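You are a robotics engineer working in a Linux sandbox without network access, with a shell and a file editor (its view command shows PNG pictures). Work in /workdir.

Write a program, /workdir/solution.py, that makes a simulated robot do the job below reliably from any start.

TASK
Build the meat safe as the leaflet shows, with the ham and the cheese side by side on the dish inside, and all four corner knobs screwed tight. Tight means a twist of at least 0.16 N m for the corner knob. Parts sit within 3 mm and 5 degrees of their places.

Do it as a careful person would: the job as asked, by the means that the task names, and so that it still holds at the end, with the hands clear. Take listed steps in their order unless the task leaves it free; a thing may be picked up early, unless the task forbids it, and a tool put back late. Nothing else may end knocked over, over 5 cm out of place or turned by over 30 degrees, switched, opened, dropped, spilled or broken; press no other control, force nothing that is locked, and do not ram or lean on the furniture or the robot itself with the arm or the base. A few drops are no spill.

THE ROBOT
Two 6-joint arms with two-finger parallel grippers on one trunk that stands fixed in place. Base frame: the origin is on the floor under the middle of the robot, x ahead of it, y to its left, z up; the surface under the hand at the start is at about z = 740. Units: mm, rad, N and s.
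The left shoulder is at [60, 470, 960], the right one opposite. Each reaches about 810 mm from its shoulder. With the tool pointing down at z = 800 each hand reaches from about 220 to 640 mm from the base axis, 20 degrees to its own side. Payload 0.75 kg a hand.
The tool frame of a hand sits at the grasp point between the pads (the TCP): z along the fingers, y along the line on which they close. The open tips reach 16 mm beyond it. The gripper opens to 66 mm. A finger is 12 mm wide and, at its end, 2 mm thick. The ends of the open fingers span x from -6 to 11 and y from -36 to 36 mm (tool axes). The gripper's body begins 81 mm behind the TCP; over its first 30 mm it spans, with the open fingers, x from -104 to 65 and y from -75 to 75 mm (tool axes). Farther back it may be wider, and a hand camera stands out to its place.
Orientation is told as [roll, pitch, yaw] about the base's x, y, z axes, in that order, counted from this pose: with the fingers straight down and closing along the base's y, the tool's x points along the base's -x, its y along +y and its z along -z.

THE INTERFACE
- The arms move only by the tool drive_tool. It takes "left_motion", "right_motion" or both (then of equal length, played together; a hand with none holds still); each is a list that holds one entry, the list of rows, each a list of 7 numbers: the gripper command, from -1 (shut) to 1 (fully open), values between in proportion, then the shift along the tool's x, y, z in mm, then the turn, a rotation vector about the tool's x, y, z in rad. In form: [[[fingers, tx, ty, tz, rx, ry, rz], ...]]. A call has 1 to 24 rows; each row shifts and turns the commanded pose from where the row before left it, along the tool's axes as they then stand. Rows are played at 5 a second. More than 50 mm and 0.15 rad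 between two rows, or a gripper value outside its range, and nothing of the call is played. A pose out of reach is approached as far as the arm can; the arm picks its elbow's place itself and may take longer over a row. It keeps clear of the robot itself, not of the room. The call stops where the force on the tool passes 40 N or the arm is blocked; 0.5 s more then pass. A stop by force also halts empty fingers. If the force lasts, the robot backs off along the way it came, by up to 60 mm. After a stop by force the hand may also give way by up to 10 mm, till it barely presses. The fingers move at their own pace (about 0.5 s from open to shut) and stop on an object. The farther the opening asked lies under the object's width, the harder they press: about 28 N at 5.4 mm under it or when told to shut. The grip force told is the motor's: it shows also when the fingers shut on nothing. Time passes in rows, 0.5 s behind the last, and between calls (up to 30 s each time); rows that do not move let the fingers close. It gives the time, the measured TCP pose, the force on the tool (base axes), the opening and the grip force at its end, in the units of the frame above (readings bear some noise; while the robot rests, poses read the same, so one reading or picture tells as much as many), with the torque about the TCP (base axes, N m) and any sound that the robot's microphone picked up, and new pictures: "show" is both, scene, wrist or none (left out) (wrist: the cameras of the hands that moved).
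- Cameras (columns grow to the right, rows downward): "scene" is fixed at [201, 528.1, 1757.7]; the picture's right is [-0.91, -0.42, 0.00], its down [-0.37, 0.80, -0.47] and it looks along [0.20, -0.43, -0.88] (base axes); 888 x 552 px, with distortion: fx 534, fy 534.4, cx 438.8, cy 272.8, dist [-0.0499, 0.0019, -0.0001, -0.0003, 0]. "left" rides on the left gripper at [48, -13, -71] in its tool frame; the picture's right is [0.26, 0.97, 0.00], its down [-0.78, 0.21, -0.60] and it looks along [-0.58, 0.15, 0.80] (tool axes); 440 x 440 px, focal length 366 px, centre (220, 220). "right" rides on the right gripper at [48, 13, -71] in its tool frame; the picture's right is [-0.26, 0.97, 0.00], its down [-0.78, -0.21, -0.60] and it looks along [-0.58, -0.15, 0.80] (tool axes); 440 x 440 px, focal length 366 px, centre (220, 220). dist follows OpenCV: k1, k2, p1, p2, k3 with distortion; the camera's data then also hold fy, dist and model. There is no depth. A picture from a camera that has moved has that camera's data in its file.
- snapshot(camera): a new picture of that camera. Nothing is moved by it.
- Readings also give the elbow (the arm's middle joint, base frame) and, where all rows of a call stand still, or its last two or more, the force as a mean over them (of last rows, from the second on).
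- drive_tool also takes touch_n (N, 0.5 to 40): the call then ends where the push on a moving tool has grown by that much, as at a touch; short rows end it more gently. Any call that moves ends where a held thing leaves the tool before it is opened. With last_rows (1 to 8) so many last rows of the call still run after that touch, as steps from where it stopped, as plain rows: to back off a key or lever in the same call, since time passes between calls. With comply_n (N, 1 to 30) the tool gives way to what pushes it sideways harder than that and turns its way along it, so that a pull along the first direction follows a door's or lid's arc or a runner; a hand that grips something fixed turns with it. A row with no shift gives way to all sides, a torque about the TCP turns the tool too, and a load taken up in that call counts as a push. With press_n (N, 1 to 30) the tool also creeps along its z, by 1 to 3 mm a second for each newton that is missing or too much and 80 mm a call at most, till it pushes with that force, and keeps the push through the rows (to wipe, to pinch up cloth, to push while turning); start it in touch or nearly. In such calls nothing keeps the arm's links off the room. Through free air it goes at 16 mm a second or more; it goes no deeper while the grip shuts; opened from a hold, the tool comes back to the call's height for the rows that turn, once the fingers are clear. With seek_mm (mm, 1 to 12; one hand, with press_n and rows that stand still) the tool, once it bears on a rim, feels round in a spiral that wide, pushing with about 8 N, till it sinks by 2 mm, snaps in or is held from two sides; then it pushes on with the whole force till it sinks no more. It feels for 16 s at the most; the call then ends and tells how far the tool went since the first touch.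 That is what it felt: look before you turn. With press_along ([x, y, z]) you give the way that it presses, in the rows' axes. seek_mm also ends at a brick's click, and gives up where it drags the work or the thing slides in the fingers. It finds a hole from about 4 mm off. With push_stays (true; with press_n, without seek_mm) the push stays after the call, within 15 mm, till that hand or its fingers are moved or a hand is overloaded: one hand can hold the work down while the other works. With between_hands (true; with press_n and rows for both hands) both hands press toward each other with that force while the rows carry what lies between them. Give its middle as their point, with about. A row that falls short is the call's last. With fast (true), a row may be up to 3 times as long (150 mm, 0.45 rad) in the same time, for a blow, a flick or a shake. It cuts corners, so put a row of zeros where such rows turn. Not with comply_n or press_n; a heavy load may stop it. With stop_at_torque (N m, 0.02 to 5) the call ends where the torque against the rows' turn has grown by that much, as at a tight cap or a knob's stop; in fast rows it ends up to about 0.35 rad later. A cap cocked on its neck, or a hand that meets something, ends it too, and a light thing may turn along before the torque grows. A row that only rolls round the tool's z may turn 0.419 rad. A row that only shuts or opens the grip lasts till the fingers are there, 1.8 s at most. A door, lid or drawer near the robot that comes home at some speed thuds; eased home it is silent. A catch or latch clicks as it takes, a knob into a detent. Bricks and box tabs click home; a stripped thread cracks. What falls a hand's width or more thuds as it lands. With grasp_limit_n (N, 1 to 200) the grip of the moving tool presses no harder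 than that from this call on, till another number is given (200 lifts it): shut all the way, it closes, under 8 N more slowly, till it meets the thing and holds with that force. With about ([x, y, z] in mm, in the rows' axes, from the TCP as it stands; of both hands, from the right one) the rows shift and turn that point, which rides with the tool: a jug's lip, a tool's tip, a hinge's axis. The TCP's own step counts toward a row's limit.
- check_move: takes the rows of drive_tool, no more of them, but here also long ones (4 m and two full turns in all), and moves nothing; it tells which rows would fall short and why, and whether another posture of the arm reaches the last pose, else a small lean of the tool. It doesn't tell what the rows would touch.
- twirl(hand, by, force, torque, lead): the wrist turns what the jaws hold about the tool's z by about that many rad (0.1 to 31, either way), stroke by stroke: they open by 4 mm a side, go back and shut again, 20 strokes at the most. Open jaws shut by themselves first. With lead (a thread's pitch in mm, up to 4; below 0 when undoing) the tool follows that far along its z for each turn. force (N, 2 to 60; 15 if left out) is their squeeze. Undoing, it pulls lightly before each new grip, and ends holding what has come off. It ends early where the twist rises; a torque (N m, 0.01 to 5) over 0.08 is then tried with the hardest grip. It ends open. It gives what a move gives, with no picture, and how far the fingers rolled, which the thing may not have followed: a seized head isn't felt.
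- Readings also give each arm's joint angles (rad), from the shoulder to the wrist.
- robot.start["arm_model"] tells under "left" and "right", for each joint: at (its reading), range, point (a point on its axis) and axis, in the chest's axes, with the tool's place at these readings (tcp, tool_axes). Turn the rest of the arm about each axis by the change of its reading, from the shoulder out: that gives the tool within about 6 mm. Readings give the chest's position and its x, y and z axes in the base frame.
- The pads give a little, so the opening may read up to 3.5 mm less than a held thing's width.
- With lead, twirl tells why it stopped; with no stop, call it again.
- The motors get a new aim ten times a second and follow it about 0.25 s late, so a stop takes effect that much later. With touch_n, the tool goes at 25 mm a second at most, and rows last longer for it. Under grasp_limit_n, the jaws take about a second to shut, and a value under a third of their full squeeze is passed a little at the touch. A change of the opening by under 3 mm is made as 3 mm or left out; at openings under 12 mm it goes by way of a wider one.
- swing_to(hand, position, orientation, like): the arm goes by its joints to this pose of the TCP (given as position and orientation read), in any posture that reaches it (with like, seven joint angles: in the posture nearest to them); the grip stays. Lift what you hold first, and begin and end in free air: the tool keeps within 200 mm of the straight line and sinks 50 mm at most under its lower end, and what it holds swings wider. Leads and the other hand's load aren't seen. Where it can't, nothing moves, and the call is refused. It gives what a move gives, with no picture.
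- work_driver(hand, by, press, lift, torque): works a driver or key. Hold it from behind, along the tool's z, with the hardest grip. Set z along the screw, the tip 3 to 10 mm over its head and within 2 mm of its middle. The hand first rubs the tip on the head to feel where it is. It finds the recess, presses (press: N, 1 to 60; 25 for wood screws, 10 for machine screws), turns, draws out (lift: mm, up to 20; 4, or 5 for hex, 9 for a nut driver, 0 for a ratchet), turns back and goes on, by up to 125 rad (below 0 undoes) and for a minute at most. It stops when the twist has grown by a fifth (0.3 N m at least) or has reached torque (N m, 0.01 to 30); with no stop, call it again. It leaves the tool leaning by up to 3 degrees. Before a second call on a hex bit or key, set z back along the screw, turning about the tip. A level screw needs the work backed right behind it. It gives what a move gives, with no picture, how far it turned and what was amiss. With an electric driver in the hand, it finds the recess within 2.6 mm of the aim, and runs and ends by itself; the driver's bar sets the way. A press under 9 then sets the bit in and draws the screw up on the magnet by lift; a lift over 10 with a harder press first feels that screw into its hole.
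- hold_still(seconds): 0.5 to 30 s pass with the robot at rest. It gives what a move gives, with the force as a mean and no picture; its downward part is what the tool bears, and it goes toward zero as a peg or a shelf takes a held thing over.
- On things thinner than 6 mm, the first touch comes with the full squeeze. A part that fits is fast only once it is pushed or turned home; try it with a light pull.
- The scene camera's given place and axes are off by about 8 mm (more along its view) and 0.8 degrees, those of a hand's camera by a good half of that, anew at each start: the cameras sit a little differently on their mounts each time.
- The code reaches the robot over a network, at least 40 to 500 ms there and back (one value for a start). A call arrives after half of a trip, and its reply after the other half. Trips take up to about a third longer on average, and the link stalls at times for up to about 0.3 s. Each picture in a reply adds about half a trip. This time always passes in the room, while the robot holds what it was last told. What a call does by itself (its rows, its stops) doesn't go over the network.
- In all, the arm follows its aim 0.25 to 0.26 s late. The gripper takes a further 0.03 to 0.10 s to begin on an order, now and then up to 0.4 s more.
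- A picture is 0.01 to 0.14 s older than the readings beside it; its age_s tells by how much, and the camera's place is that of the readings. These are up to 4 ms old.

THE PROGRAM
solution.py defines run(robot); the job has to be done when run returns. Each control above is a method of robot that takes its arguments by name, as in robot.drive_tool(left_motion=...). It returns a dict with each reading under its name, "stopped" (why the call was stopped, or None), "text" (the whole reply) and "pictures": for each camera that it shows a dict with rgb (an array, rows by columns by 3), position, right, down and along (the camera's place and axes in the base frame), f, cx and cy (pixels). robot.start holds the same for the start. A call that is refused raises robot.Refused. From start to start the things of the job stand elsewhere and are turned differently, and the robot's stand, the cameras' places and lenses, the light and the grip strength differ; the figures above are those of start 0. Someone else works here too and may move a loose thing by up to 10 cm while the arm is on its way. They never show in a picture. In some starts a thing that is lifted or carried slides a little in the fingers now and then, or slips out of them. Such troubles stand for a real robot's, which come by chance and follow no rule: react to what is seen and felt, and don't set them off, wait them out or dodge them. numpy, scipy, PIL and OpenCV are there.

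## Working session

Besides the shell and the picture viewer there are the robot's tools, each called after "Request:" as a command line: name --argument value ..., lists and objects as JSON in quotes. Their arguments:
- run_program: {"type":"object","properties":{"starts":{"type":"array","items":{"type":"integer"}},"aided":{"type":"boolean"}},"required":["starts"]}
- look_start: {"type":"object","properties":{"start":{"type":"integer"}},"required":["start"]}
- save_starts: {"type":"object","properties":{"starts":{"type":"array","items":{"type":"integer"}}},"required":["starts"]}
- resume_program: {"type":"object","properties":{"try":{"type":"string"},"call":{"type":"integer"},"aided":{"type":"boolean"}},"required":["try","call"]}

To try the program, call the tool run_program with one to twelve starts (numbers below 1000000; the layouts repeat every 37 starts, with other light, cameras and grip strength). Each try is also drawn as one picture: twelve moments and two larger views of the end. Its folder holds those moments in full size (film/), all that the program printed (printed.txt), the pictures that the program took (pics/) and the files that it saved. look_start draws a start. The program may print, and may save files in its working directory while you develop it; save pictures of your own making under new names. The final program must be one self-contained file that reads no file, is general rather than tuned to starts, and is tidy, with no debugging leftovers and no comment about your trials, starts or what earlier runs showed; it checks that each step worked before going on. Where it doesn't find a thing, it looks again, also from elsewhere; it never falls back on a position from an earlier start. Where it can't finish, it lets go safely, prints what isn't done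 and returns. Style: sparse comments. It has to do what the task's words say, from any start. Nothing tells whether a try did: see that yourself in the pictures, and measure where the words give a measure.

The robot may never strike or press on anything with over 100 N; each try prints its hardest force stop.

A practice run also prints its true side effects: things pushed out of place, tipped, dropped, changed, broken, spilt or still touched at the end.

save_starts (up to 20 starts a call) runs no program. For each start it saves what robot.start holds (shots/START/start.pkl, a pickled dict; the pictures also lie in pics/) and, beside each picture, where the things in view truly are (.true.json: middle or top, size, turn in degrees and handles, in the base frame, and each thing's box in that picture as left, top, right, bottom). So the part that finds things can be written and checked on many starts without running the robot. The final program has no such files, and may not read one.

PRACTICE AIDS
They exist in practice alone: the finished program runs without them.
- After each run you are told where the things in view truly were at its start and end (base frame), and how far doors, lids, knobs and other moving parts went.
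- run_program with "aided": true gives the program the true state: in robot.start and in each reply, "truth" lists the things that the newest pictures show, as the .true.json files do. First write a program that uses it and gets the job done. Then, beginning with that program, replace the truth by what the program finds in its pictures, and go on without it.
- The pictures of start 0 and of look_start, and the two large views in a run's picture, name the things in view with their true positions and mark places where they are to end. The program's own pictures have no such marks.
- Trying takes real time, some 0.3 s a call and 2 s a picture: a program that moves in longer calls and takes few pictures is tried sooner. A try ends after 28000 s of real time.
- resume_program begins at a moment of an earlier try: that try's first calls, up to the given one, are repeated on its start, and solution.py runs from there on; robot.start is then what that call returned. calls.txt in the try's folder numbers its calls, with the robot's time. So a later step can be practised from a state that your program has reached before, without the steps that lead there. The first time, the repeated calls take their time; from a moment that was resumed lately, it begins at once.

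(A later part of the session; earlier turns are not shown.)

```bash
cd /workdir
cp -r src src_bak2; for r in 019_start25 019_start3; do sed -n '/PLAN dish/,/set_cheese/p' runs/$r/printed.txt | grep -v refind | cut -c1-190; done
```

```text
PLAN dish right 2.0 tilt 20 [-23.75  48.5   23.  ]   call 90
   shut 3.4 miss [-1.15 -1.15 -1.19 -0.04 -0.04 -0.18]
   study dish [40] share 0.92 of 11 moved [ 0.24  0.48  0.75 -0.17 -0.25  0.35]
   study dish [41, 42, 43] share 0.98 of 179 moved [ 0.9   0.27 -0.76 -0.56 -0.42  0.07] base 194/218 [-0.4  -0.15  0.01]
   try 0 12:+2.4(0.6) 9:+0.1(1.9) 8:+1.1(1.3) 7:-0.3(2.6) 7:-0.5(2.4) 7:-0.7(1.4) 7:-0.7(2.8) 7:-0.8(0.5) 0:+3.2(2.7) -2:+4.6(2.4) [ 0.2 -0.1  3.6]
   study dish [44, 45] share 0.87 of 95 moved [ 0.83  0.53  0.46 -0.06  0.16  0.68] base 118/118 [-0.54 -0.19  0.08]
   study dish [44, 45] share 1.00 of 92 moved [ 0.27  0.18  0.62 -1.27 -0.09  0.37] base 118/118 [ 0.36  0.04 -0.02]
   sits? across 2.4 up 5.5 turn 1.9
   try 1 12:-3.5(2.9) 9:+1.1(2.3) 8:+0.7(0.9) 7:+2.2(2.6) 7:-1.6(2.7) 7:-1.0(2.6) 7:+0.5(0.9) 0:+3.1(2.6) -2:+4.8(3.1) [-1.  -1.8  3.9]
   study dish [46, 47] share 0.78 of 93 moved [-0.41 -0.35  0.28  0.13 -0.05 -0.46] base 115/115 [ 0.36  0.26 -0.06]
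   study dish [46, 47] share 1.00 of 91 moved [-0.1  -0.26  0.38 -0.64  0.34 -0.26] base 114/114 [-0.15 -0.12  0.  ]
   sits? across 2.9 up 4.2 turn 1.1
   study dish [48, 49] share 1.00 of 92 moved [ 0.38 -0.24 -0.05 -0.93 -0.08  0.35] base 124/125 [-0.12 -0.03  0.02]
   try 2 12:-3.6(0.6) 9:-1.0(1.7) 8:-0.2(1.2) 7:+0.9(0.4) 0:+4.5(2.4) -2:+4.9(2.3) [-2.8 -3.7  2.7]
   try 3 12:-0.1(1.1) 9:+2.0(2.1) 8:+2.0(1.1) 7:+0.2(0.7) 0:+0.2(1.1) -2:+1.3(0.1) [-2.3 -3.6  1.6]
   study dish [50, 51] share 1.00 of 91 moved [ 0.65 -0.05 -0.21 -0.23  0.1   0.  ] base 110/110 [-0.21 -0.16  0.03]
   study dish [50, 51] share 1.00 of 81 moved [ 0.58  0.3  -0.1  -0.52  0.43  0.28] base 110/110 [ 0.35 -0.02 -0.02]
   sits? across 0.5 up 0.0 turn 0.2
   study dish [52, 53] share 1.00 of 131 moved [ 0.7   0.2  -0.39 -0.47 -0.06 -0.03] base 161/161 [-0.26  0.22  0.02]
   study dish [52, 53] share 1.00 of 112 moved [ 0.63  0.1  -0.31 -0.84 -0.2  -0.06] base 161/161 [ 0.48  0.06 -0.03]
   sits? across 0.5 up 0.0 turn 0.5
CHECKPOINT set_dish call 159 clock None cpu 43
PLAN ham right 0.6 tilt 11 [ 0.  0. 29.]   call 159
   shut 48.5 miss [-0.2  -2.12 -0.39  0.18  0.18  0.28]
   study ham [57] share 0.70 of 46 moved [ 0.35 -1.15  1.34 -0.93  0.74 -0.19]
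   study ham [58, 59, 60] share 0.68 of 118 moved [ 0.15 -0.12 -0.43  0.27 -0.32 -0.13] base 162/175 [ 0.26  0.02 -0.08]
   try 0 9:-0.4(0.4) 6:-1.0(1.1) 5:-1.4(1.3) 4:-0.5(0.5) 0:+3.3(1.5) -2:+5.1(1.6) [-3.5 -5.   6.4]
   try 1 9:-3.5(1.9) 6:-0.6(0.6) 5:+0.6(0.5) 0:+3.0(1.4) -2:+4.5(2.7) [0.1 1.  6.1]
   study ham [61, 62] share 0.70 of 66 moved [ 0.21 -0.37 -3.42 -1.19 -0.7   0.25] base 73/93 [-0.2  -0.05  0.04]
   sits? across 2.3 up -0.4 turn 0.8
   study ham [63, 64] share 0.71 of 93 moved [ 0.23  0.18  0.38  0.58 -0.54  0.07] base 144/154 [-0.21  0.25  0.02]
   sits? across 2.6 up -0.2 turn 0.9
CHECKPOINT set_ham call 205 clock None cpu 47
PLAN cheese right 0.3 tilt 20 [ 0.  0. 27.]   call 205
   shut 53.4 miss [-0.73  0.41  0.12 -0.02  0.21  0.11]
   study cheese [68] share 0.85 of 34 moved [-1.33 -0.37  0.89 -0.15 -0.74 -0.08]
   study cheese [69, 70, 71] share 0.80 of 117 moved [ 2.66  0.56 -1.42  0.34 -2.3   0.26] base 273/285 [ 0.52 -0.46  0.04]
   try 0 9:-1.3(2.4) 6:-0.2(1.6) 5:-0.1(1.6) 4:+1.2(1.9) 4:-1.0(0.7) 0:+1.5(0.8) -2:+2.1(0.8) [-0.7  0.2  2.9]
   study cheese [72, 73] share 0.77 of 43 moved [ 2.06 -0.22 -0.    0.66 -0.82 -0.03] base 150/159 [-0.31 -0.4   0.02]
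   sits? across 2.5 up 0.6 turn 1.2
   study cheese [74, 75] share 0.82 of 57 moved [ 0.83  0.02 -0.19  0.26 -0.27 -0.22] base 202/218 [ 0.3   0.39 -0.09]
   sits? across 3.0 up 0.6 turn 1.6
PLAN cheese right 0.3 tilt 0 [ 0.  0. 27.]   call 241
   shut 53.8 miss [ 0.28 -0.08  1.36 -0.1   0.05 -0.28]
   study cheese [79] share 0.68 of 36 moved [-0.58 -0.56  1.99  0.55 -0.56  0.2 ]
   study cheese [80, 81, 82] share 0.73 of 89 moved [-2.13  0.26 -1.42  0.36  7.92  0.11] base 236/249 [-0.1   0.24  0.02]
   try 0 9:-0.1(2.2) 6:-0.8(1.2) 5:-1.3(1.0) 4:-0.3(0.6) 0:+2.8(2.2) -2:+2.6(1.1) [-1.3 -2.4  3.9]
   study cheese [83, 84] share 0.88 of 16 moved [-1.34  0.69 -0.32 -0.36 -1.01 -0.2 ] base 115/115 [0.01 0.3  0.01]
   sits? across 2.1 up 0.6 turn 0.8
   study cheese [85, 86] share 0.77 of 52 moved [ 0.32 -0.07 -0.06  0.17  0.04  0.27] base 180/180 [-0.07  0.06  0.  ]
   sits? across 2.0 up 0.6 turn 0.7
CHECKPOINT set_cheese call 277 clock None cpu 53
PLAN dish right 3.4 tilt 20 [  0.  -48.5  23. ]   call 86
   shut 3.3 miss [-1.27  1.15 -0.26 -0.24 -0.26 -0.15]
   study dish [40] share 0.83 of 12 moved [ 0.23  0.18  0.62 -0.02 -0.03  0.02]
   study dish [41, 42, 43] share 0.83 of 121 moved [-5.15  1.14 -0.43 -2.37 -0.8   1.37] base 198/203 [-0.35  0.17 -0.03]
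   try 0 12:-1.7(5.3) 9:+0.6(5.2) 8:+0.8(5.1) 7:+1.8(5.1) 7:+1.7(5.1) 7:+1.7(5.0) 7:+1.8(4.7) 7:+1.6(4.5) 7:+1.4(4.4) 7:+1.4(4.4) 0:+8.3(4.4) [-6.6 -0.6 12.7]
   try 1 12:-1.7(3.4) 9:+0.3(3.2) 8:+1.0(3.1) 7:+1.9(3.1) 7:+1.8(3.0) 7:+1.9(3.0) 7:+1.8(3.1) 7:+1.8(3.0) 7:+1.9(3.0) 7:+1.9(2.9) 0:+8.5(2.9) [-9.  -2.1 18.1]
   study dish [44, 45] share 0.97 of 71 moved [ 5.56 -1.28  4.28  1.92 -0.48 -0.01] base 124/126 [-2.06  0.54 -0.55]
   try 2 12:+1.2(5.4) 9:-1.7(4.3) 8:-1.3(3.7) 7:-0.5(2.9) 7:-0.2(2.1) 7:-0.5(2.1) 7:-0.3(2.1) 7:+0.3(1.9) 7:-0.3(2.0) 7:-0.2(2.0) 0:+6.2(2.9) -2:+8.0(3.3) [-2.3 -3.3 15.9]
   try 3 12:-3.5(2.4) 9:-0.4(2.3) 8:+0.6(2.3) 7:+0.3(2.0) 7:-0.2(1.7) 7:-0.1(1.4) 7:-0.1(1.3) 7:-0.1(1.2) 0:+6.6(1.8) -2:+8.1(2.1) [-4.4 -6.4 17. ]
   study dish [46, 47, 48] share 0.87 of 141 moved [ 0.68  0.1   2.42  2.42 -0.07 -1.46] base 177/197 [-1.52 -0.63 -0.08]
   try 4 12:-1.4(6.6) 9:-1.4(1.4) 8:-0.9(0.8) 0:+0.4(0.4) -2:+2.4(0.4) [-4.9 -3.5  4.9]
   study dish [49, 50] share 1.00 of 89 moved [-0.   -0.65 -0.22  0.    0.09  0.06] base 98/103 [ 0.08 -0.58 -0.05]
   study dish [49, 50] share 0.99 of 89 moved [ 0.02 -0.52 -0.87 -0.06  0.52  0.04] base 100/103 [ 0.14 -0.17  0.  ]
   sits? across 0.2 up -0.1 turn 0.1
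   study dish [51, 52] share 1.00 of 120 moved [-0.2  -0.66 -0.48 -0.01  0.1   0.14] base 151/152 [-0.02  0.15  0.03]
   study dish [51, 52] share 1.00 of 102 moved [-0.43 -0.99 -0.69 -0.22 -0.3   0.14] base 150/152 [ 0.06 -0.09  0.  ]
   sits? across 0.8 up -0.3 turn 0.1
CHECKPOINT set_dish call 179 clock None cpu 44
PLAN ham right 1.9 tilt 20 [ 0.  0. 29.]   call 179
   shut 51.1 miss [-1.44 -0.35  0.88  0.01 -0.18  0.19]
   study ham [56] share 0.43 of 45 moved [-0.75 -0.94  0.01 -2.74  0.15  1.31]
   study ham [57, 58, 59] share 0.72 of 72 moved [ 1.27 -0.32  6.27  2.37  0.41 -1.56] base 199/207 [0.03 0.19 0.03]
   try 0 9:-3.9(8.4) 6:-1.2(1.2) 5:+1.5(0.5) 0:+0.5(0.9) -2:+1.0(1.1) [ 1.3 -0.4  2.4]
   study ham [60, 61] share 0.69 of 39 moved [-0.22 -0.27 -0.15 -1.23 -0.02  0.19] base 119/136 [-0.18 -0.08 -0.05]
   sits? across 1.6 up -0.3 turn 1.2
   study ham [62, 63] share 0.62 of 73 moved [-0.41 -0.25  0.8  -0.58 -0.21  0.57] base 167/171 [-0.08 -0.17  0.04]
   sits? across 2.2 up 0.8 turn 1.9
CHECKPOINT set_ham call 214 clock None cpu 48
PLAN cheese right 0.1 tilt 0 [ 0.  0. 27.]   call 214
   shut 54.0 miss [ 2.74 -1.93  0.96 -0.27  0.18  0.25]
   study cheese [67] share 0.84 of 31 moved [-0.37 -0.36  0.35 -0.16  0.07 -0.31]
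   study cheese [68, 69, 70] share 0.78 of 88 moved [ 0.57  0.13 -3.01  0.54 -1.02 -0.18] base 250/268 [0.05 0.36 0.02]
   try 0 9:-1.7(2.1) 6:-0.6(1.5) 5:-1.9(0.8) 0:+2.6(0.8) -2:+4.5(1.6) [-5.1 -5.5  5.4]
   study cheese [71, 72] share 0.96 of 23 moved [-0.78 -0.15 -1.87 -0.01 -0.69  0.33] base 121/129 [-0.09  0.07 -0.02]
   sits? across 0.9 up 0.9 turn 0.7
   study cheese [73, 74] share 0.93 of 59 moved [ 3.16  1.03 -0.78  0.66  0.64  0.74] base 211/213 [ 0.28  0.21 -0.  ]
   sits? across 4.2 up 0.3 turn 0.8
PLAN cheese right 0.4 tilt 11 [ 0.  0. 27.]   call 247
   shut 54.0 miss [-2.67  0.16  1.41  0.4   0.06  0.71]
   study cheese [78] share 0.73 of 34 moved [-2.19 -0.31  1.14 -0.24  2.13  0.  ]
   study cheese [79, 80, 81] share 0.69 of 110 moved [ 0.63  0.58 -1.91  0.77  1.25 -0.36] base 257/262 [ 0.57 -0.33  0.06]
   try 0 9:-1.2(1.8) 6:-0.3(1.9) 5:+0.4(2.6) 4:+1.3(1.6) 4:+1.2(1.0) 0:+0.9(2.3) -2:+2.8(2.3) [-0.9  0.7  4.8]
   study cheese [82, 83] share 0.84 of 31 moved [ 0.19  0.59 -0.31 -0.4   0.29 -0.02] base 138/145 [-0.77 -0.53  0.04]
   sits? across 2.5 up 0.8 turn 0.8
   study cheese [84, 85] share 0.87 of 54 moved [-0.96 -0.93  0.1  -0.03  0.94 -1.08] base 202/215 [ 0.29  0.78 -0.1 ]
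   sits? across 3.4 up 1.3 turn 1.6
PLAN cheese right 0.4 tilt 11 [ 0.  0. 27.]   call 285
   shut 53.6 miss [-0.51  0.36  0.5   0.04  0.17 -0.18]
   study cheese [89] share 0.61 of 34 moved [-1.3  -0.58  2.07 -0.08 -0.22 -0.47]
   study cheese [90, 91, 92] share 0.72 of 108 moved [ 1.9   0.83 -2.17 -1.14  0.81  0.69] base 258/263 [-0.23 -0.39  0.03]
   try 0 9:+0.4(0.4) 6:-0.4(1.2) 5:-1.3(2.0) 4:-0.2(1.1) 4:-0.1(0.8) 0:+0.4(0.7) -2:+2.4(0.7) [-3.7 -3.   4.2]
   study cheese [93, 94] share 0.90 of 31 moved [-0.01 -0.56  0.05 -0.36  0.4  -0.12] base 138/147 [-0.22 -0.43  0.12]
   sits? across 1.1 up 0.7 turn 0.8
   study cheese [95, 96] share 0.83 of 54 moved [-0.39 -0.82 -0.04 -0.4   0.58 -0.88] base 201/213 [ 0.51  0.6  -0.13]
   sits? across 1.6 up 1.0 turn 1.5
CHECKPOINT set_cheese call 321 clock None cpu 59
```

```bash
cd /workdir; ls; wc -l src/*; cat mk.sh; cat src/10_math.py src/20_arm.py
```

```text
a1.py
a2.py
a3.py
a4.py
b1.py
b2.py
b3.py
b4.py
b5.py
b6.py
c1.py
c2.py
cal1.pkl
cal1.py
cal2.py
cal3.py
cal4.py
ev.py
exp1.py
exp10.py
exp2.py
exp3.py
exp4.py
exp5.py
exp6.py
exp7.py
exp8.py
exp9.py
fr1.py
kin0.py
lay.py
lib0.py
m1.py
m2.py
m3.py
m4.py
m5.py
mk.sh
montage.py
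o1.txt
o2.txt
off.py
pics
pl1.py
plot.py
runs
s1.py
s2.py
shots
solution.py
src
src_bak1
src_bak2
start0
t1.py
t2.py
t3.py
t4.py
t5.py
v
vw.py
  128 src/10_math.py
  214 src/20_arm.py
  320 src/30_vision.py
  182 src/40_parts.py
   59 src/50_calib.py
  139 src/60_rig.py
  158 src/70_survey.py
  118 src/75_plan.py
  249 src/80_handle.py
  200 src/85_job.py
   70 src/dev.py
 1837 total
#!/bin/bash
cd /workdir; cat src/[1-9]*.py src/dev.py $1 > solution.py; python3 -c "import ast;ast.parse(open('solution.py').read())"
"""Builds the meat safe with both arms. Units: mm, rad, N; poses are 4x4 matrices."""
import collections
import itertools

import cv2
import numpy as np
from scipy.optimize import least_squares
from scipy.spatial.transform import Rotation

inv = np.linalg.inv
norm = np.linalg.norm
rad = np.radians
TABLE = 740.0
DOWN = np.diag([-1.0, 1.0, -1.0])


class Failed(Exception):
    """A step could not be done."""


class Stopped(Failed):
    """The robot ended a move early."""


# ---------------------------------------------------------------- geometry

def rot_x(a):
    c, s = np.cos(a), np.sin(a)
    return np.array([[1, 0, 0], [0, c, -s], [0, s, c]])


def rot_y(a):
    c, s = np.cos(a), np.sin(a)
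    return np.array([[c, 0, s], [0, 1, 0], [-s, 0, c]])


def rot_z(a):
    c, s = np.cos(a), np.sin(a)
    return np.array([[c, -s, 0], [s, c, 0], [0, 0, 1]])


def pose(p=(0, 0, 0), R=None):
    T = np.eye(4)
    T[:3, 3] = p
    if R is not None:
        T[:3, :3] = R
    return T


def flat(x, y, z, yaw=0.0):
    return pose((x, y, z), rot_z(yaw))


def twist(v):
    return pose(v[:3], cv2.Rodrigues(np.array(v[3:6], float))[0])


def untwist(T):
    return np.r_[T[:3, 3], Rotation.from_matrix(T[:3, :3]).as_rotvec()]


def apply(T, points):
    return np.asarray(points, float) @ T[:3, :3].T + T[:3, 3]


def shifted(T, d):
    return pose(T[:3, 3] + d, T[:3, :3])


def raised(T, dz):
    return shifted(T, (0, 0, dz))


def blend(A, B, t):
    turn = untwist(inv(A) @ B)[3:]
    return pose(A[:3, 3] * (1 - t) + B[:3, 3] * t, A[:3, :3] @ cv2.Rodrigues(turn * t)[0])


def wrap(a, period=2 * np.pi):
    return (a + period / 2) % period - period / 2


def yaw_of(T):
    return np.arctan2(T[1, 0], T[0, 0])


def lean_of(T):
    return np.arccos(np.clip(T[2, 2], -1, 1))


def hand(p, yaw=0.0, tilt=0.0, roll=0.0):
    """Tool pose: fingers down, then tipped by tilt toward the heading yaw."""
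    return pose(p, rot_z(yaw) @ rot_y(-tilt) @ rot_x(roll) @ DOWN)


def boxes(*corners):
    """Boxes given by their low and high corners, each as a 3x5 array of axes, middle and half sizes."""
    return np.array([np.c_[np.eye(3), np.add(a, b) / 2, np.abs(np.subtract(b, a)) / 2] for a, b in corners]).reshape(-1, 3, 5)


def moved(T, B):
    out = np.concatenate([T[:3, :3] @ B[:, :, :4], B[:, :, 4:]], axis=2)
    out[:, :, 3] += T[:3, 3]
    return out


def gap(A, B, enough=60.0):
    """The least separation of any box of A from any of B; below zero where they overlap."""
    d = B[None, :, :, 3] - A[:, None, :, 3]
    rough = (np.abs(np.einsum("abi,bij->abj", d, B[:, :, :3])) - B[:, :, 4]).max(2) - norm(A[:, :, 4], axis=1)[:, None]
    i, j = np.nonzero(rough < enough)
    if not len(i):
        return enough
    a, b = A[i], B[j]
    u, v = a[:, :, :3].transpose(0, 2, 1), b[:, :, :3].transpose(0, 2, 1)
    axes = np.concatenate([u, v, np.cross(u[:, :, None], v[:, None]).reshape(-1, 9, 3) + 1e-9], axis=1)
    axes /= norm(axes, axis=2, keepdims=True)
    apart = np.abs(axes @ d[i, j][..., None]) - np.abs(axes @ a[:, :, :3]) @ a[:, :, 4:] - np.abs(axes @ b[:, :, :3]) @ b[:, :, 4:]
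    return min(enough, apart.max(1).min())


def hidden(points, eye, B):
    """Which points the boxes hide from the eye."""
    start = np.einsum("pbi,bij->pbj", points[:, None] - B[:, :, 3], B[:, :, :3])
    ray = np.einsum("bi,bij->bj", eye - B[:, :, 3], B[:, :, :3]) - start + 1e-9
    a, b = (0.35 - B[:, :, 4] - start) / ray, (B[:, :, 4] - 0.35 - start) / ray
    enter, leave = np.minimum(a, b).max(2), np.maximum(a, b).min(2)
    return ((enter < leave) & (leave > 0) & (enter < 1)).any(1)


# ---------------------------------------------------------------- arms

UPPER = np.array([59.55, 0.0, 300.0])
FOREARM = 300.0
TOOL = 199.8
OPEN = 66.0
LOW = np.array([-3.0, -1.7, 0.40, -2.9, 0.22, -2.99])
HIGH = np.array([3.0, 1.21, 3.0, 2.9, 2.14, 2.99])
SOFTNESS = np.array([0, 18, 33, 42, 40, 0]) * 1e-6
STIFFNESS = np.array([61, 200, 115, 25, 30, 20]) * 1e3
FINGER = boxes(((-7.5, 0, 16), (8.5, 4.5, 9)), ((-10.5, 0, 9), (10.5, 9, -3)), ((-15, 0, -3), (15, 15, -20)),
               ((-20, 0, -20), (20, 23, -40)), ((-25, 0, -40), (25, 31, -62)))
GRIPPER = boxes(((-22, -75, -60), (22, 75, -105)), ((35, -33, -62), (66, 33, -97)), ((-105, -25, -86), (-45, 25, -142)),
                ((-60, -34, -81), (50, 34, -135)), ((-34, -34, -135), (34, 34, -225)))
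LIMB = boxes(((-32, -32, -20), (32, 32, FOREARM + 20)))


def fingers(opening):
    one = moved(pose((0, opening / 2, 0)), FINGER)
    return np.concatenate([one, moved(pose(R=np.diag([1.0, -1.0, 1.0])), one)])


class Arm:
    """One arm: its calibrated kinematics, and motion that allows for sag and joint friction."""

    def __init__(self, rig, side):
        self.rig, self.side = rig, side
        model = rig.robot.start["arm_model"][side]
        self.shoulder = np.add(model["point"][1], (0, 0, round(rig.robot.start["chest position"][2])))
        self.sign = np.sign(model["axis"][0][2])
        self.read(rig.robot.start)
        picture = rig.robot.start["pictures"][side]
        self.nominal_mount = inv(self.forward(self.q)) @ camera_pose(picture)
        self.calibrate(np.zeros(17))
        self.bias = np.array([0, -8, 0, 0, 1, 0]) * 1e-3
        self.band = np.array([5, 11, 8.5, 3, 3, 5]) * 1e-3
        self.cmd = self.q + self.sag(self.q)
        self.synced = False
        self.opening = OPEN
        self.held = None
        self.reserved = boxes()

    def calibrate(self, v):
        """v: joint offsets (6), camera mount error (6), shift (3) and tilt (2) of the arm's foot."""
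        self.errors = v
        self.mount = self.nominal_mount @ twist(v[6:12])
        self.root = pose(self.shoulder) @ twist(np.r_[v[12:17], 0]) @ pose(-self.shoulder)
        self.unroot = inv(self.root)

    def links(self, q):
        A = rot_z(self.sign * q[0]) @ rot_y(q[1])
        B = A @ rot_y(q[2])
        R = B @ rot_z(self.sign * q[3]) @ rot_y(q[4]) @ rot_z(self.sign * q[5])
        elbow = self.shoulder + A @ UPPER
        wrist = elbow + B[:, 2] * FOREARM
        return pose(elbow, B), pose(wrist + R[:, 2] * TOOL, R)

    def forward(self, q):
        return self.links(q)[1]

    def body(self, q=None, opening=None, load=None):
        """Boxes round forearm, gripper and fingers, and round a load given in the tool's axes."""
        forearm, T = (self.root @ link for link in self.links((self.q if q is None else q) + self.errors[:6]))
        parts = [GRIPPER, fingers(self.width if opening is None else opening)] + ([] if load is None else [load])
        return np.concatenate([moved(forearm, LIMB), moved(T, np.concatenate(parts))])

    def inverse(self, T):
        w = T[:3, 3] - TOOL * T[:3, 2] - self.shoulder
        upper, kink = norm(UPPER), np.arctan2(UPPER[0], UPPER[2])
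        c = (w @ w - upper ** 2 - FOREARM ** 2) / (2 * upper * FOREARM)
        if abs(c) >= 1:
            return None
        bend, waist = np.arccos(c), np.arctan2(w[1], w[0])
        lift = np.arctan2(norm(w[:2]), w[2]) - np.arctan2(FOREARM * np.sin(bend), upper + FOREARM * c)
        M = (rot_z(waist) @ rot_y(lift + bend)).T @ T[:3, :3]
        return np.array([self.sign * waist, lift - kink, bend + kink, self.sign * np.arctan2(M[1, 2], M[0, 2]),
                         np.arccos(np.clip(M[2, 2], -1, 1)), self.sign * np.arctan2(M[2, 1], -M[2, 0])])

    def tool(self, q=None):
        """Where the TCP truly is at the readings q."""
        return self.root @ self.forward((self.q if q is None else q) + self.errors[:6])

    def joints(self, T, margin=0.0):
        """The readings at which the TCP truly is at T, or None if out of reach."""
        q = self.inverse(self.unroot @ T)
        if q is None:
            return None
        q = q - self.errors[:6]
        room = margin * np.array([0, 0.2, 1, 1, 1, 0.7])
        return q if np.all(q > LOW + room) and np.all(q < HIGH - room) else None

    def read(self, reply):
        side = self.side
        q = np.array(reply[side + "_joint angles"])[[0, 1, 3, 4, 5, 6]]
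        told = pose(reply[side + "_position"], Rotation.from_euler("xyz", reply[side + "_orientation"]).as_matrix() @ DOWN)
        here = self.forward(q)
        weight = np.array([14, 14, 14, 2500, 2500, 2500])
        J = np.array([untwist(inv(here) @ self.forward(q + 1e-5 * e)) / 1e-5 * weight for e in np.eye(6)]).T
        self.q = q + np.linalg.solve(J.T @ J + 2500 ** 2 * np.eye(6), J.T @ (untwist(inv(here) @ told) * weight))
        self.width = reply[side + "_grip_width"]
        self.force = np.array(reply[side + "_wrist_force"])
        self.twist = -told[:3, 2] @ reply[side + "_moment"]

    def jacobian(self, q):
        return np.array([self.forward(q + 1e-4 * e)[:3, 3] for e in np.eye(6)] - self.forward(q)[:3, 3]).T / 1e-4

    def sag(self, q):
        """How far the command has to lie beyond q to bear the arm's weight."""
        return self.bias + self.jacobian(q)[2] * SOFTNESS

    def lose_sync(self):
        self.cmd, self.synced = self.q + self.sag(self.q), False

    def sync(self):
        """In free air, makes the commanded pose known again."""
        if not self.synced:
            self.swing(self.q)

    def swing(self, q):
        cmd = q + self.sag(q)
        T = self.forward(cmd)
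        angles = Rotation.from_matrix(T[:3, :3] @ DOWN).as_euler("xyz")
        self.rig.call("swing_to", hand=self.side, position=T[:3, 3].tolist(), orientation=angles.tolist(),
                      like=np.insert(cmd, 2, 0).tolist())
        self.cmd, self.synced = cmd, True

    def drive(self, steps, **options):
        rows = [[2 * self.opening / OPEN - 1, *map(float, step)] for step in steps]
        for k in range(0, len(rows), 24):
            reply = self.rig.call("drive_tool", **{self.side + "_motion": [rows[k:k + 24]]}, **options)
            if reply["stopped"]:
                self.lose_sync()
                raise Stopped(f"{self.side} arm stopped: {reply['stopped']}")

    def play(self, cmds, rest=0):
        """Drives through the commanded joint angles cmds, one row each."""
        steps, T = [], self.forward(self.cmd)
        for cmd in cmds:
            goal = self.forward(cmd)
            step = untwist(inv(T) @ goal)
            parts = int(max(norm(step[:3]) / 49, norm(step[3:]) / 0.148)) + 1
            way = [blend(T, goal, k / parts) for k in range(parts + 1)]
            steps += [untwist(inv(a) @ b) for a, b in zip(way, way[1:])]
            T, self.cmd = goal, cmd
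        self.drive(steps + [[0] * 6] * rest)

    def roll(self, turn, rest=0):
        """Turns the tool about its own z, by the last joint alone."""
        count = int(abs(turn) / 0.41) + 1
        self.cmd = self.cmd + (0, 0, 0, 0, 0, self.sign * turn)
        self.drive([[0, 0, 0, 0, 0, turn / count]] * count + [[0] * 6] * rest)

    def line(self, q, goal, step):
        """Joint angles along the straight way from q to the pose goal; None if the way leaves the arm's reach."""
        start = self.tool(q)
        gap = untwist(inv(start) @ goal)
        count = int(max(norm(gap[:3]) / step, norm(gap[3:]) / min(0.13, step / 150))) + 1
        way = [self.joints(blend(start, goal, k / count), -0.04) for k in range(1, count + 1)]
        if any(w is None for w in way) or np.abs(np.diff([q] + way, axis=0)).max() > 0.4:
            return None
        return way

    def follow(self, way, rest=0, free=True):
        """Goes through the joint angles of way, leading each joint by its friction, which it learns in free air."""
        cmds, last = [], self.q
        lead = np.clip(self.cmd - self.q - self.sag(self.q), -self.band, self.band)
        for q in way:
            lead = np.clip(lead + 4 * (q - last), -self.band, self.band)
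            cmds.append(q + self.sag(q) + lead)
            last = q
        self.play(cmds, rest)
        if free and self.synced and norm(self.tool()[:3, 3] - self.tool(last)[:3, 3]) < 14:
            miss = np.clip(last - self.q, -0.01, 0.01) * (np.abs(lead) > 0.95 * self.band)
            self.bias = self.bias + 0.2 * miss
            self.band = np.clip(self.band + 0.06 * miss * np.sign(lead), 0.001, 0.03)

    def move(self, *goals, step=25.0, rest=0, free=True):
        """Straight moves, step mm a row."""
        way = [self.q]
        for goal in goals:
            part = self.line(way[-1], goal, step)
            if part is None:
                raise Failed(f"{self.side} arm cannot reach {goal[:3, 3].round()}")
            way += part
        self.follow(way[1:], rest, free)

    def shove(self, way, force, step):
        """Pushes a load along the joint angles of way in steps of about step mm, leading the soft joints by a level force."""
        def strained(q, F):
            return q + self.sag(q) + F @ self.jacobian(q) / STIFFNESS

        parts = round(norm((self.tool(way[1]) - self.tool(way[0]))[:3, 3]) / step)
        way = [a + (b - a) * k / parts for a, b in zip(way, way[1:]) for k in range(1, parts + 1)]
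        before = np.zeros(3)
        for k in range(0, len(way), 24):
            rows = way[k:k + 24]
            self.play([strained(q, before + (force - before) * (n + 1) / len(rows)) for n, q in enumerate(rows)])
            J, miss = self.jacobian(self.q), (self.tool(rows[-1]) - self.tool())[:3, 3]
            note('      shove', miss, self.force, force)
            before, force = force, force + 0.7 * np.r_[np.linalg.solve((J / STIFFNESS @ J.T)[:2, :2], miss[:2]), 0]
            if norm(force) > 30:
                break
        self.play([strained(self.q, before * share) for share in np.linspace(1, 0, 8)])

    def jaws(self, opening, force=200, rest=2):
        self.opening = float(np.clip(opening, 0, OPEN))
        self.drive([[0] * 6] * rest, grasp_limit_n=force)


def camera_pose(picture):
    u, _, vt = np.linalg.svd(np.array([picture["right"], picture["down"], picture["along"]], float).T)
    return pose(picture["position"], u @ vt)
```

```bash
cd /workdir; cat src/30_vision.py
```

```text
# ---------------------------------------------------------------- seeing

BRIGHT = np.array([0.45, 0.45, 0.1])
TILTS = (0, 0.2, 0.35, 0.5, 0.6, 0.7, 0.8, 0.9, -0.2, -0.35, -0.5, -0.6, -0.7)
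UP = np.array([0.0, 0.0, 1.0])
FINGER_OUTLINE = np.array([(x, y, z) for z, half, thick in ((17, 7, 4), (-30, 18, 22), (-62, 26, 34))
                           for x in (-half, half) for y in (-1, thick)], float)
Grasp = collections.namedtuple("Grasp", "cost pose entry")


class Shape:
    """Sample points on a part's edges, with boxes for the room it takes (solid) and for what it hides (opaque).

    An edge point has a place, a direction, the normals of its two faces, a flag for when both faces show (1 the
    first is the brighter, 0 either may be, -1 no edge is seen) and a tint: the colour that the part has more of
    than its surroundings. Pure parts are seen by that colour alone.
    """

    def __init__(self, tint, solid, opaque=None, pure=False, top=None):
        self.tint, self.pure = np.array(tint, float), pure
        self.top = self.tint if top is None else top
        self.solid, self.opaque = solid, solid if opaque is None else opaque
        self.edges = np.zeros((0, 16))
        self.hulls = []
        self.round, self.wobble = False, 1.0

    def hold(self, width, opening, spots, force=200, rise=30, tilts=TILTS, leans=(0,), skews=(0,), core=slice(None)):
        """Lists the grasps at the spots (place, heading, cost). A tool that leans or is askew squares the part as it shuts."""
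        self.width, self.opening, self.force, self.rise, self.grasps = width, opening, force, rise, []
        for (place, yaw, cost), tilt, lean, skew in itertools.product(spots, tilts, leans, skews):
            G = hand(place, yaw, tilt)
            pivot = pose((*apply(G, (0, 0, 8))[:2], place[2] - 12))
            entry = pivot @ flat(0, 0, 0, skew) @ twist(np.r_[0, 0, 0, lean * np.cross(UP, G[:3, 1])]) @ inv(pivot) @ G
            if lean:
                entry = raised(entry, max(0, 3 - gap(moved(entry, fingers(opening)), boxes(((-300, -300, -99), (300, 300, 0))))))
            if gap(moved(entry, GRIPPER), self.solid) > 4 and gap(moved(entry, fingers(opening)), self.solid[core]) > 0.5:
                self.grasps.append(Grasp(cost + 2 * tilt ** 2 + 0.3 * (tilt < 0) + 5 * abs(lean) + 4 * abs(skew), G, entry))
        self.grasps.sort(key=lambda g: g.cost)

    def line(self, a, b, first, second, crease, step=4.0, trim=1.0):
        a, b = np.array(a, float), np.array(b, float)
        length = norm(b - a)
        count = max(1, round((length - 2 * trim) / step))
        t = trim + (np.arange(count) + 0.5) / count * (length - 2 * trim)
        d = (b - a) / length
        tint = self.top if first[2] > 0.9 else self.tint
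        rows = np.hstack([a + t[:, None] * d, np.tile(np.r_[d, first, second, crease, tint], (count, 1))])
        self.edges = np.vstack([self.edges, rows])

    def rim(self, outline, z, facing=1, crease=1, step=4.0, trim=1.0):
        """outline runs anticlockwise round solid material, clockwise round a hole."""
        for a, b in zip(outline, np.roll(outline, -1, 0)):
            out = np.array([b[1] - a[1], a[0] - b[0], 0]) / norm(b - a)
            self.line((*a, z), (*b, z), facing * UP, out, crease, step, trim)

    def uprights(self, outline, low, high, crease=0, step=6.0):
        for before, a, after in zip(np.roll(outline, 1, 0), outline, np.roll(outline, -1, 0)):
            faces = [np.array([d[1], -d[0], 0]) / norm(d) for d in (a - before, after - a)]
            self.line((*a, low), (*a, high), *faces, crease, step)

    def hull(self, points, tint, count=48):
        """A rounded part of the shape, whose outline depends on where it is seen from."""
        self.hulls.append((points, np.broadcast_to(tint, points.shape), count))

    def seen_from(self, eye):
        rows = [self.edges]
        for body, tints, count in self.hulls:
            rays = body - eye
            axes = np.linalg.svd(rays.mean(0)[None])[2]
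            order = cv2.convexHull((rays @ axes[1:].T / (rays @ axes[:1].T)).astype(np.float32), returnPoints=False)[:, 0]
            ring = body[order]
            sides = np.roll(ring, -1, 0) - ring
            ends = np.cumsum(norm(sides, axis=1))
            marks = np.arange(0.5, count) / count * ends[-1]
            k = np.searchsorted(ends, marks)
            along = sides[k] / norm(sides[k], axis=1)[:, None]
            points = ring[k] + sides[k] + along * (marks - ends[k])[:, None]
            front = (eye - points) / norm(eye - points, axis=1)[:, None]
            out = np.cross(along, front)
            out *= (np.sign((out * (points - ring.mean(0))).sum(1)) / norm(out, axis=1))[:, None]
            rows.append(np.c_[points, along, front, out - 0.3 * front, -np.ones(count), tints[order[k]]])
        return np.vstack(rows)


def turned(*profile):
    """Points on a round body with these radii and heights."""
    return np.vstack([np.c_[circle(radius, 32), np.full(32, z)] for radius, z in profile])


def rectangle(half_x, half_y, x=0.0, y=0.0):
    return np.array([(1, -1), (1, 1), (-1, 1), (-1, -1)]) * (half_x, half_y) + (x, y)


def circle(radius, count=16, x=0.0, y=0.0):
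    a = np.arange(count) * 2 * np.pi / count
    return np.c_[np.cos(a), np.sin(a)] * radius / np.cos(np.pi / count) + (x, y)


class Thing:
    """A part at the pose T. It stands on another thing, or on the table; grip is its pose in the hand that holds it."""

    def __init__(self, name, shape, T, on=None):
        self.name, self.shape, self.T, self.on = name, shape, T, on
        self.grip = None


class View:
    """A hand camera's picture with the camera's calibrated pose."""

    def __init__(self, picture, arm):
        self.rgb, self.arm, self.q = picture["rgb"], arm, arm.q.copy()
        self.f, self.centre = picture["f"], np.array([picture["cx"], picture["cy"]]) - 0.5
        self.size = np.array(self.rgb.shape[1::-1])
        self.image = cv2.GaussianBlur(self.rgb.astype(np.float32), (0, 0), 0.7)
        self.T = arm.tool() @ arm.mount
        self.blockers = arm.rig.other(arm).body()
        self.carried = {a.held: (a, a.tool()) for a in arm.rig.arms if a.held}
        self.free = np.ones(self.rgb.shape[:2], np.uint8)
        for side in (-1, 1):
            finger = apply(arm.tool(), (FINGER_OUTLINE + (0, arm.width / 2, 0)) * (1, side, 1))
            cv2.fillConvexPoly(self.free, cv2.convexHull(self.project(finger)[0].astype(np.int32)), 0)

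    def undo(self, thing):
        """The motion that takes a held thing back to where it was when the picture was taken."""
        arm, then = self.carried.get(thing, (None, None))
        return then @ inv(arm.tool()) if arm and arm.held is thing else np.eye(4)

    def project(self, points, T=None):
        local = apply(inv(self.T if T is None else T), points)
        return local[..., :2] / np.maximum(local[..., 2:], 1) * self.f + self.centre, local

    def shows(self, uv):
        inside = np.all((uv > 3) & (uv < self.size - 4), axis=-1)
        at = np.clip(uv + 0.5, 0, self.size - 1).astype(int)
        return inside & (self.free[at[..., 1], at[..., 0]] > 0)

    def on_plane(self, uv, z):
        rays = np.c_[(np.atleast_2d(uv) - self.centre) / self.f, np.ones(len(np.atleast_2d(uv)))] @ self.T[:3, :3].T
        return self.T[:3, 3] + rays * (z - self.T[2, 3]) / np.minimum(rays[:, 2:], -1e-3)


def opaque(things):
    return np.concatenate([boxes()] + [moved(t.T, t.shape.opaque) for t in things])


def solid(things):
    return np.concatenate([boxes()] + [moved(t.T, t.shape.solid) for t in things])


def outline(view, thing, T, camera, cover):
    """The edge points of thing at T that face the camera: places on it, pixels, normals and expected colour steps."""
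    eye = apply(inv(T), camera[:3, 3])
    E = thing.shape.seen_from(eye)
    sight = eye - E[:, :3]
    sight /= norm(sight, axis=1)[:, None]
    a, b = (sight * E[:, 6:9]).sum(1), (sight * E[:, 9:12]).sum(1)
    crease = (a > 0) & (b > 0)
    keep = (np.maximum(a, b) > 0.04) & ~(crease & (E[:, 12] < 0))
    keep[keep] = ~hidden(apply(T, E[keep, :3]), camera[:3, 3], cover)
    E, a, crease = E[keep], a[keep], crease[keep]
    uv = view.project(apply(T, E[:, :3]), camera)[0]
    along = view.project(apply(T, E[:, :3] + 0.1 * E[:, 3:6]), camera)[0] - uv
    normal = along[:, ::-1] * (1, -1) / (norm(along, axis=1)[:, None] + 1e-12)
    face, edge = np.where(a[:, None] > 0, E[:, 6:9], E[:, 9:12]), np.where(a[:, None] > 0, E[:, 9:12], E[:, 6:9])
    into = (edge * face).sum(1)[:, None] * face - edge
    inward = view.project(apply(T, E[:, :3] + 0.1 * into), camera)[0] - uv
    normal *= np.where((inward * normal).sum(1) < 0, -1, 1)[:, None]
    want = np.where(crease[:, None], E[:, 12:13] * BRIGHT, np.where(a[:, None] > 0, E[:, 13:], thing.shape.tint))
    return E[:, :3], uv, normal, want


def find_edges(view, uv, normal, want, pure, reach):
    """Looks along each normal for the likeliest edge; gives its offset in pixels and its contrast."""
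    t = np.arange(-reach - 1.5, reach + 1.6, 0.5)
    profile = 0
    for k in (-1.2, 0, 1.2):
        grid = ((uv + k * normal[:, ::-1] * (1, -1))[:, None] + t[:, None] * normal[:, None]).astype(np.float32)
        profile = profile + cv2.remap(view.image, grid, None, cv2.INTER_LINEAR, borderMode=cv2.BORDER_REPLICATE) / 3
    step = profile[:, 4:] - profile[:, :-4]
    level = (profile[:, 4:] + profile[:, :-4]) / 2 + 20
    t = t[2:-2]
    agree = (step / level * want[:, None]).sum(2)
    size = norm(step, axis=2)
    contrast = size / level.mean(2) / 1.73
    if pure:
        size = contrast = np.where(want.min(1, keepdims=True) < -1, agree, contrast)
    peak = np.zeros(size.shape, bool)
    peak[:, 1:-1] = (size[:, 1:-1] >= size[:, :-2]) & (size[:, 1:-1] > size[:, 2:])
    contrast = np.clip(contrast, 0, 0.3) * peak * np.where(agree < -0.01, 0.15, 1)
    j = np.clip((contrast * np.exp(-(t / reach) ** 2)).argmax(1), 1, len(t) - 2)
    i = np.arange(len(uv))
    a, b, c = size[i, j - 1], size[i, j], size[i, j + 1]
    return t[j] + 0.5 * np.clip(0.5 * (a - c) / np.minimum(a - 2 * b + c, -1e-9), -1, 1), contrast[i, j]


class Freedom:
    """Lets things move together: sigma is how far, along and about the axes of frame."""

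    def __init__(self, things, sigma, frame=None):
        self.things = list(things)
        self.frame = (self.things[0].T if frame is None else frame).copy()
        self.sigma = np.maximum(np.array(sigma, float), [1e-3] * 3 + [1e-6] * 3)
        self.x = np.zeros(6)
        self.spread = self.sigma

    def motion(self):
        return self.frame @ twist(self.x) @ inv(self.frame)


def resting(things, shift, turn, frame=None, height=0.3):
    return Freedom(things, (shift, shift, height, 0, 0, turn), frame)


STEADY = (0.3, 0.3, 0.3, 1e-3, 1e-3, 1e-3)
FAIR = (0.5, 0.5, 0.5, 2e-3, 2e-3, 2e-3)
LOOSE = (1.0, 1.0, 1.0, 4e-3, 4e-3, 4e-3)
FINE = (4, 3, 2.5, 2)
WIDE = (10, 7, 5, 3.5, 2.5, 2)


def fit(views, freedoms, world, reaches=FINE, camera=STEADY, riders=()):
    """Moves the freed things till their edges lie on those in the views; gives each one's share of edges found."""
    things = list(dict.fromkeys(t for f in freedoms for t in f.things))
    world = list(dict.fromkeys(list(world) + things))
    first = {t: t.T.copy() for t in things}
    eyes = [Freedom([], camera, v.T) for v in views]
    blocks = list(freedoms) + eyes
    prior = np.concatenate([b.sigma for b in blocks]) ** -2

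    def place():
        for t in things:
            t.T = first[t]
            for f in reversed(freedoms):
                if t in f.things:
                    t.T = f.motion() @ t.T

    for reach in reaches:
        matches, shown = [], dict.fromkeys(things, 0)
        for view, eye in zip(views, eyes):
            cover = np.concatenate([view.blockers] + [moved(view.undo(t) @ t.T, t.shape.opaque) for t in world])
            for t in (t for t in things if t not in riders):
                points, uv, normal, want = outline(view, t, view.undo(t) @ t.T, eye.frame @ twist(eye.x), cover)
                ok = view.shows(uv + reach * normal) & view.shows(uv - reach * normal)
                if not ok.any():
                    continue
                points, uv, normal = points[ok], uv[ok], normal[ok]
                offset, contrast = find_edges(view, uv, normal, want[ok], t.shape.pure, reach)
                shown[t] += len(points)
                ok = contrast > 0.035
                matches.append((view, eye, inv(view.undo(t)) @ eye.frame, t, points[ok], normal[ok], (uv + offset[:, None] * normal)[ok],
                                np.minimum(contrast[ok] / 0.15, 1)))
        for _ in range(4):
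            x = np.concatenate([b.x for b in blocks])
            H, g, found = np.diag(prior), prior * x, dict.fromkeys(things, 0)
            for view, eye, lens, t, points, normal, target, trust in matches:
                C = lens @ twist(eye.x)
                X = apply(t.T, points)
                uv, local = view.project(X, C)
                r = ((uv - target) * normal).sum(1)
                slope = np.c_[normal, -(normal * local[:, :2]).sum(1) / local[:, 2]] * view.f / local[:, 2:] @ C[:3, :3].T
                J = np.zeros((len(r), len(x)))
                for k, b in enumerate(blocks):
                    if b is eye or t in b.things:
                        F = lens if b is eye else b.frame
                        part = np.c_[slope @ F[:3, :3], np.cross(X - apply(F, b.x[:3]), slope) @ F[:3, :3]]
                        J[:, 6 * k:6 * k + 6] = -part if b is eye else part
                w = trust / (1 + (r / (0.25 * reach)) ** 2) / (0.35 * reach) ** 2
                H += J.T @ (J * w[:, None])
                g += J.T @ (w * r)
                found[t] += (np.abs(r) < 1.1).sum()
            x = x - np.linalg.solve(H, g)
            for k, b in enumerate(blocks):
                b.x = x[6 * k:6 * k + 6]
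            place()
    covariance = inv(H)
    for k, b in enumerate(blocks):
        b.covariance = covariance[6 * k:6 * k + 6, 6 * k:6 * k + 6]
        b.spread = np.sqrt(np.diag(b.covariance))
    for t in things:
        t.found, t.shown = found[t], shown[t]
    return [found[t] / max(shown[t], 12) for t in things]


def scan(views, things, frame, half, yaws, step, keep=3):
    """Tries the things, as one body, on a grid in frame's x-y plane; gives the motions that suit the views best."""
    xs, ys = (np.arange(-int(h / step), int(h / step) + 1) * step for h in np.broadcast_to(half, 2))
    grid = np.array([(x, y, 0) for x in xs for y in ys], float) @ frame[:3, :3].T
    scores = np.zeros((len(yaws), len(grid)))
    turns = [frame @ pose(R=rot_z(a)) @ inv(frame) for a in yaws]
    for view in views:
        blur = np.clip(0.55 * step * view.f / norm(frame[:3, 3] - view.T[:3, 3]), 1.0, 7.0)
        soft = cv2.GaussianBlur(np.log(view.image + 20), (0, 0), blur) * blur * 2.5 / 8
        slopes = np.stack([cv2.Sobel(soft, -1, 1, 0), cv2.Sobel(soft, -1, 0, 1)], 2).reshape(*soft.shape[:2], 6)
        usable = cv2.erode(view.free, np.ones((3, 3)), iterations=int(blur), borderValue=0)
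        slopes *= usable[..., None]
        shifts = (grid @ view.T[:3, :3]).astype(np.float32)
        for thing, (k, turn) in itertools.product(things, enumerate(turns)):
            T = turn @ thing.T
            points, _, normal, want = outline(view, thing, T, view.T, moved(turn, opaque(things)))
            pick = np.nonzero(want.any(1))[0]
            pick = pick[::max(1, len(pick) * len(things) // 110)]
            if not len(pick):
                continue
            local = view.project(apply(T, points[pick]))[1].astype(np.float32)[None] + shifts[:, None]
            uv = local[..., :2] / np.maximum(local[..., 2:], 1) * np.float32(view.f) + view.centre.astype(np.float32)
            weights = (normal[pick, :, None] * want[pick, None, :]).reshape(-1, 6).astype(np.float32)
            value = 0
            for channels in (slice(0, 3), slice(3, 6)):
                seen = cv2.remap(np.ascontiguousarray(slopes[..., channels]), uv, None, cv2.INTER_LINEAR)
                value = value + np.einsum("gpc,pc->gp", seen, weights[:, channels])
            scores[k] += np.clip(value / 0.3, -0.7, 1).sum(1)
    best = []
    for _ in range(keep):
        k, j = np.unravel_index(scores.argmax(), scores.shape)
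        best.append(pose(grid[j]) @ turns[k])
        near = np.abs(np.arange(len(yaws)) - k) <= 2
        scores[np.ix_(near, norm(grid - grid[j], axis=1) < 3.1 * step)] = -np.inf
    return best
```

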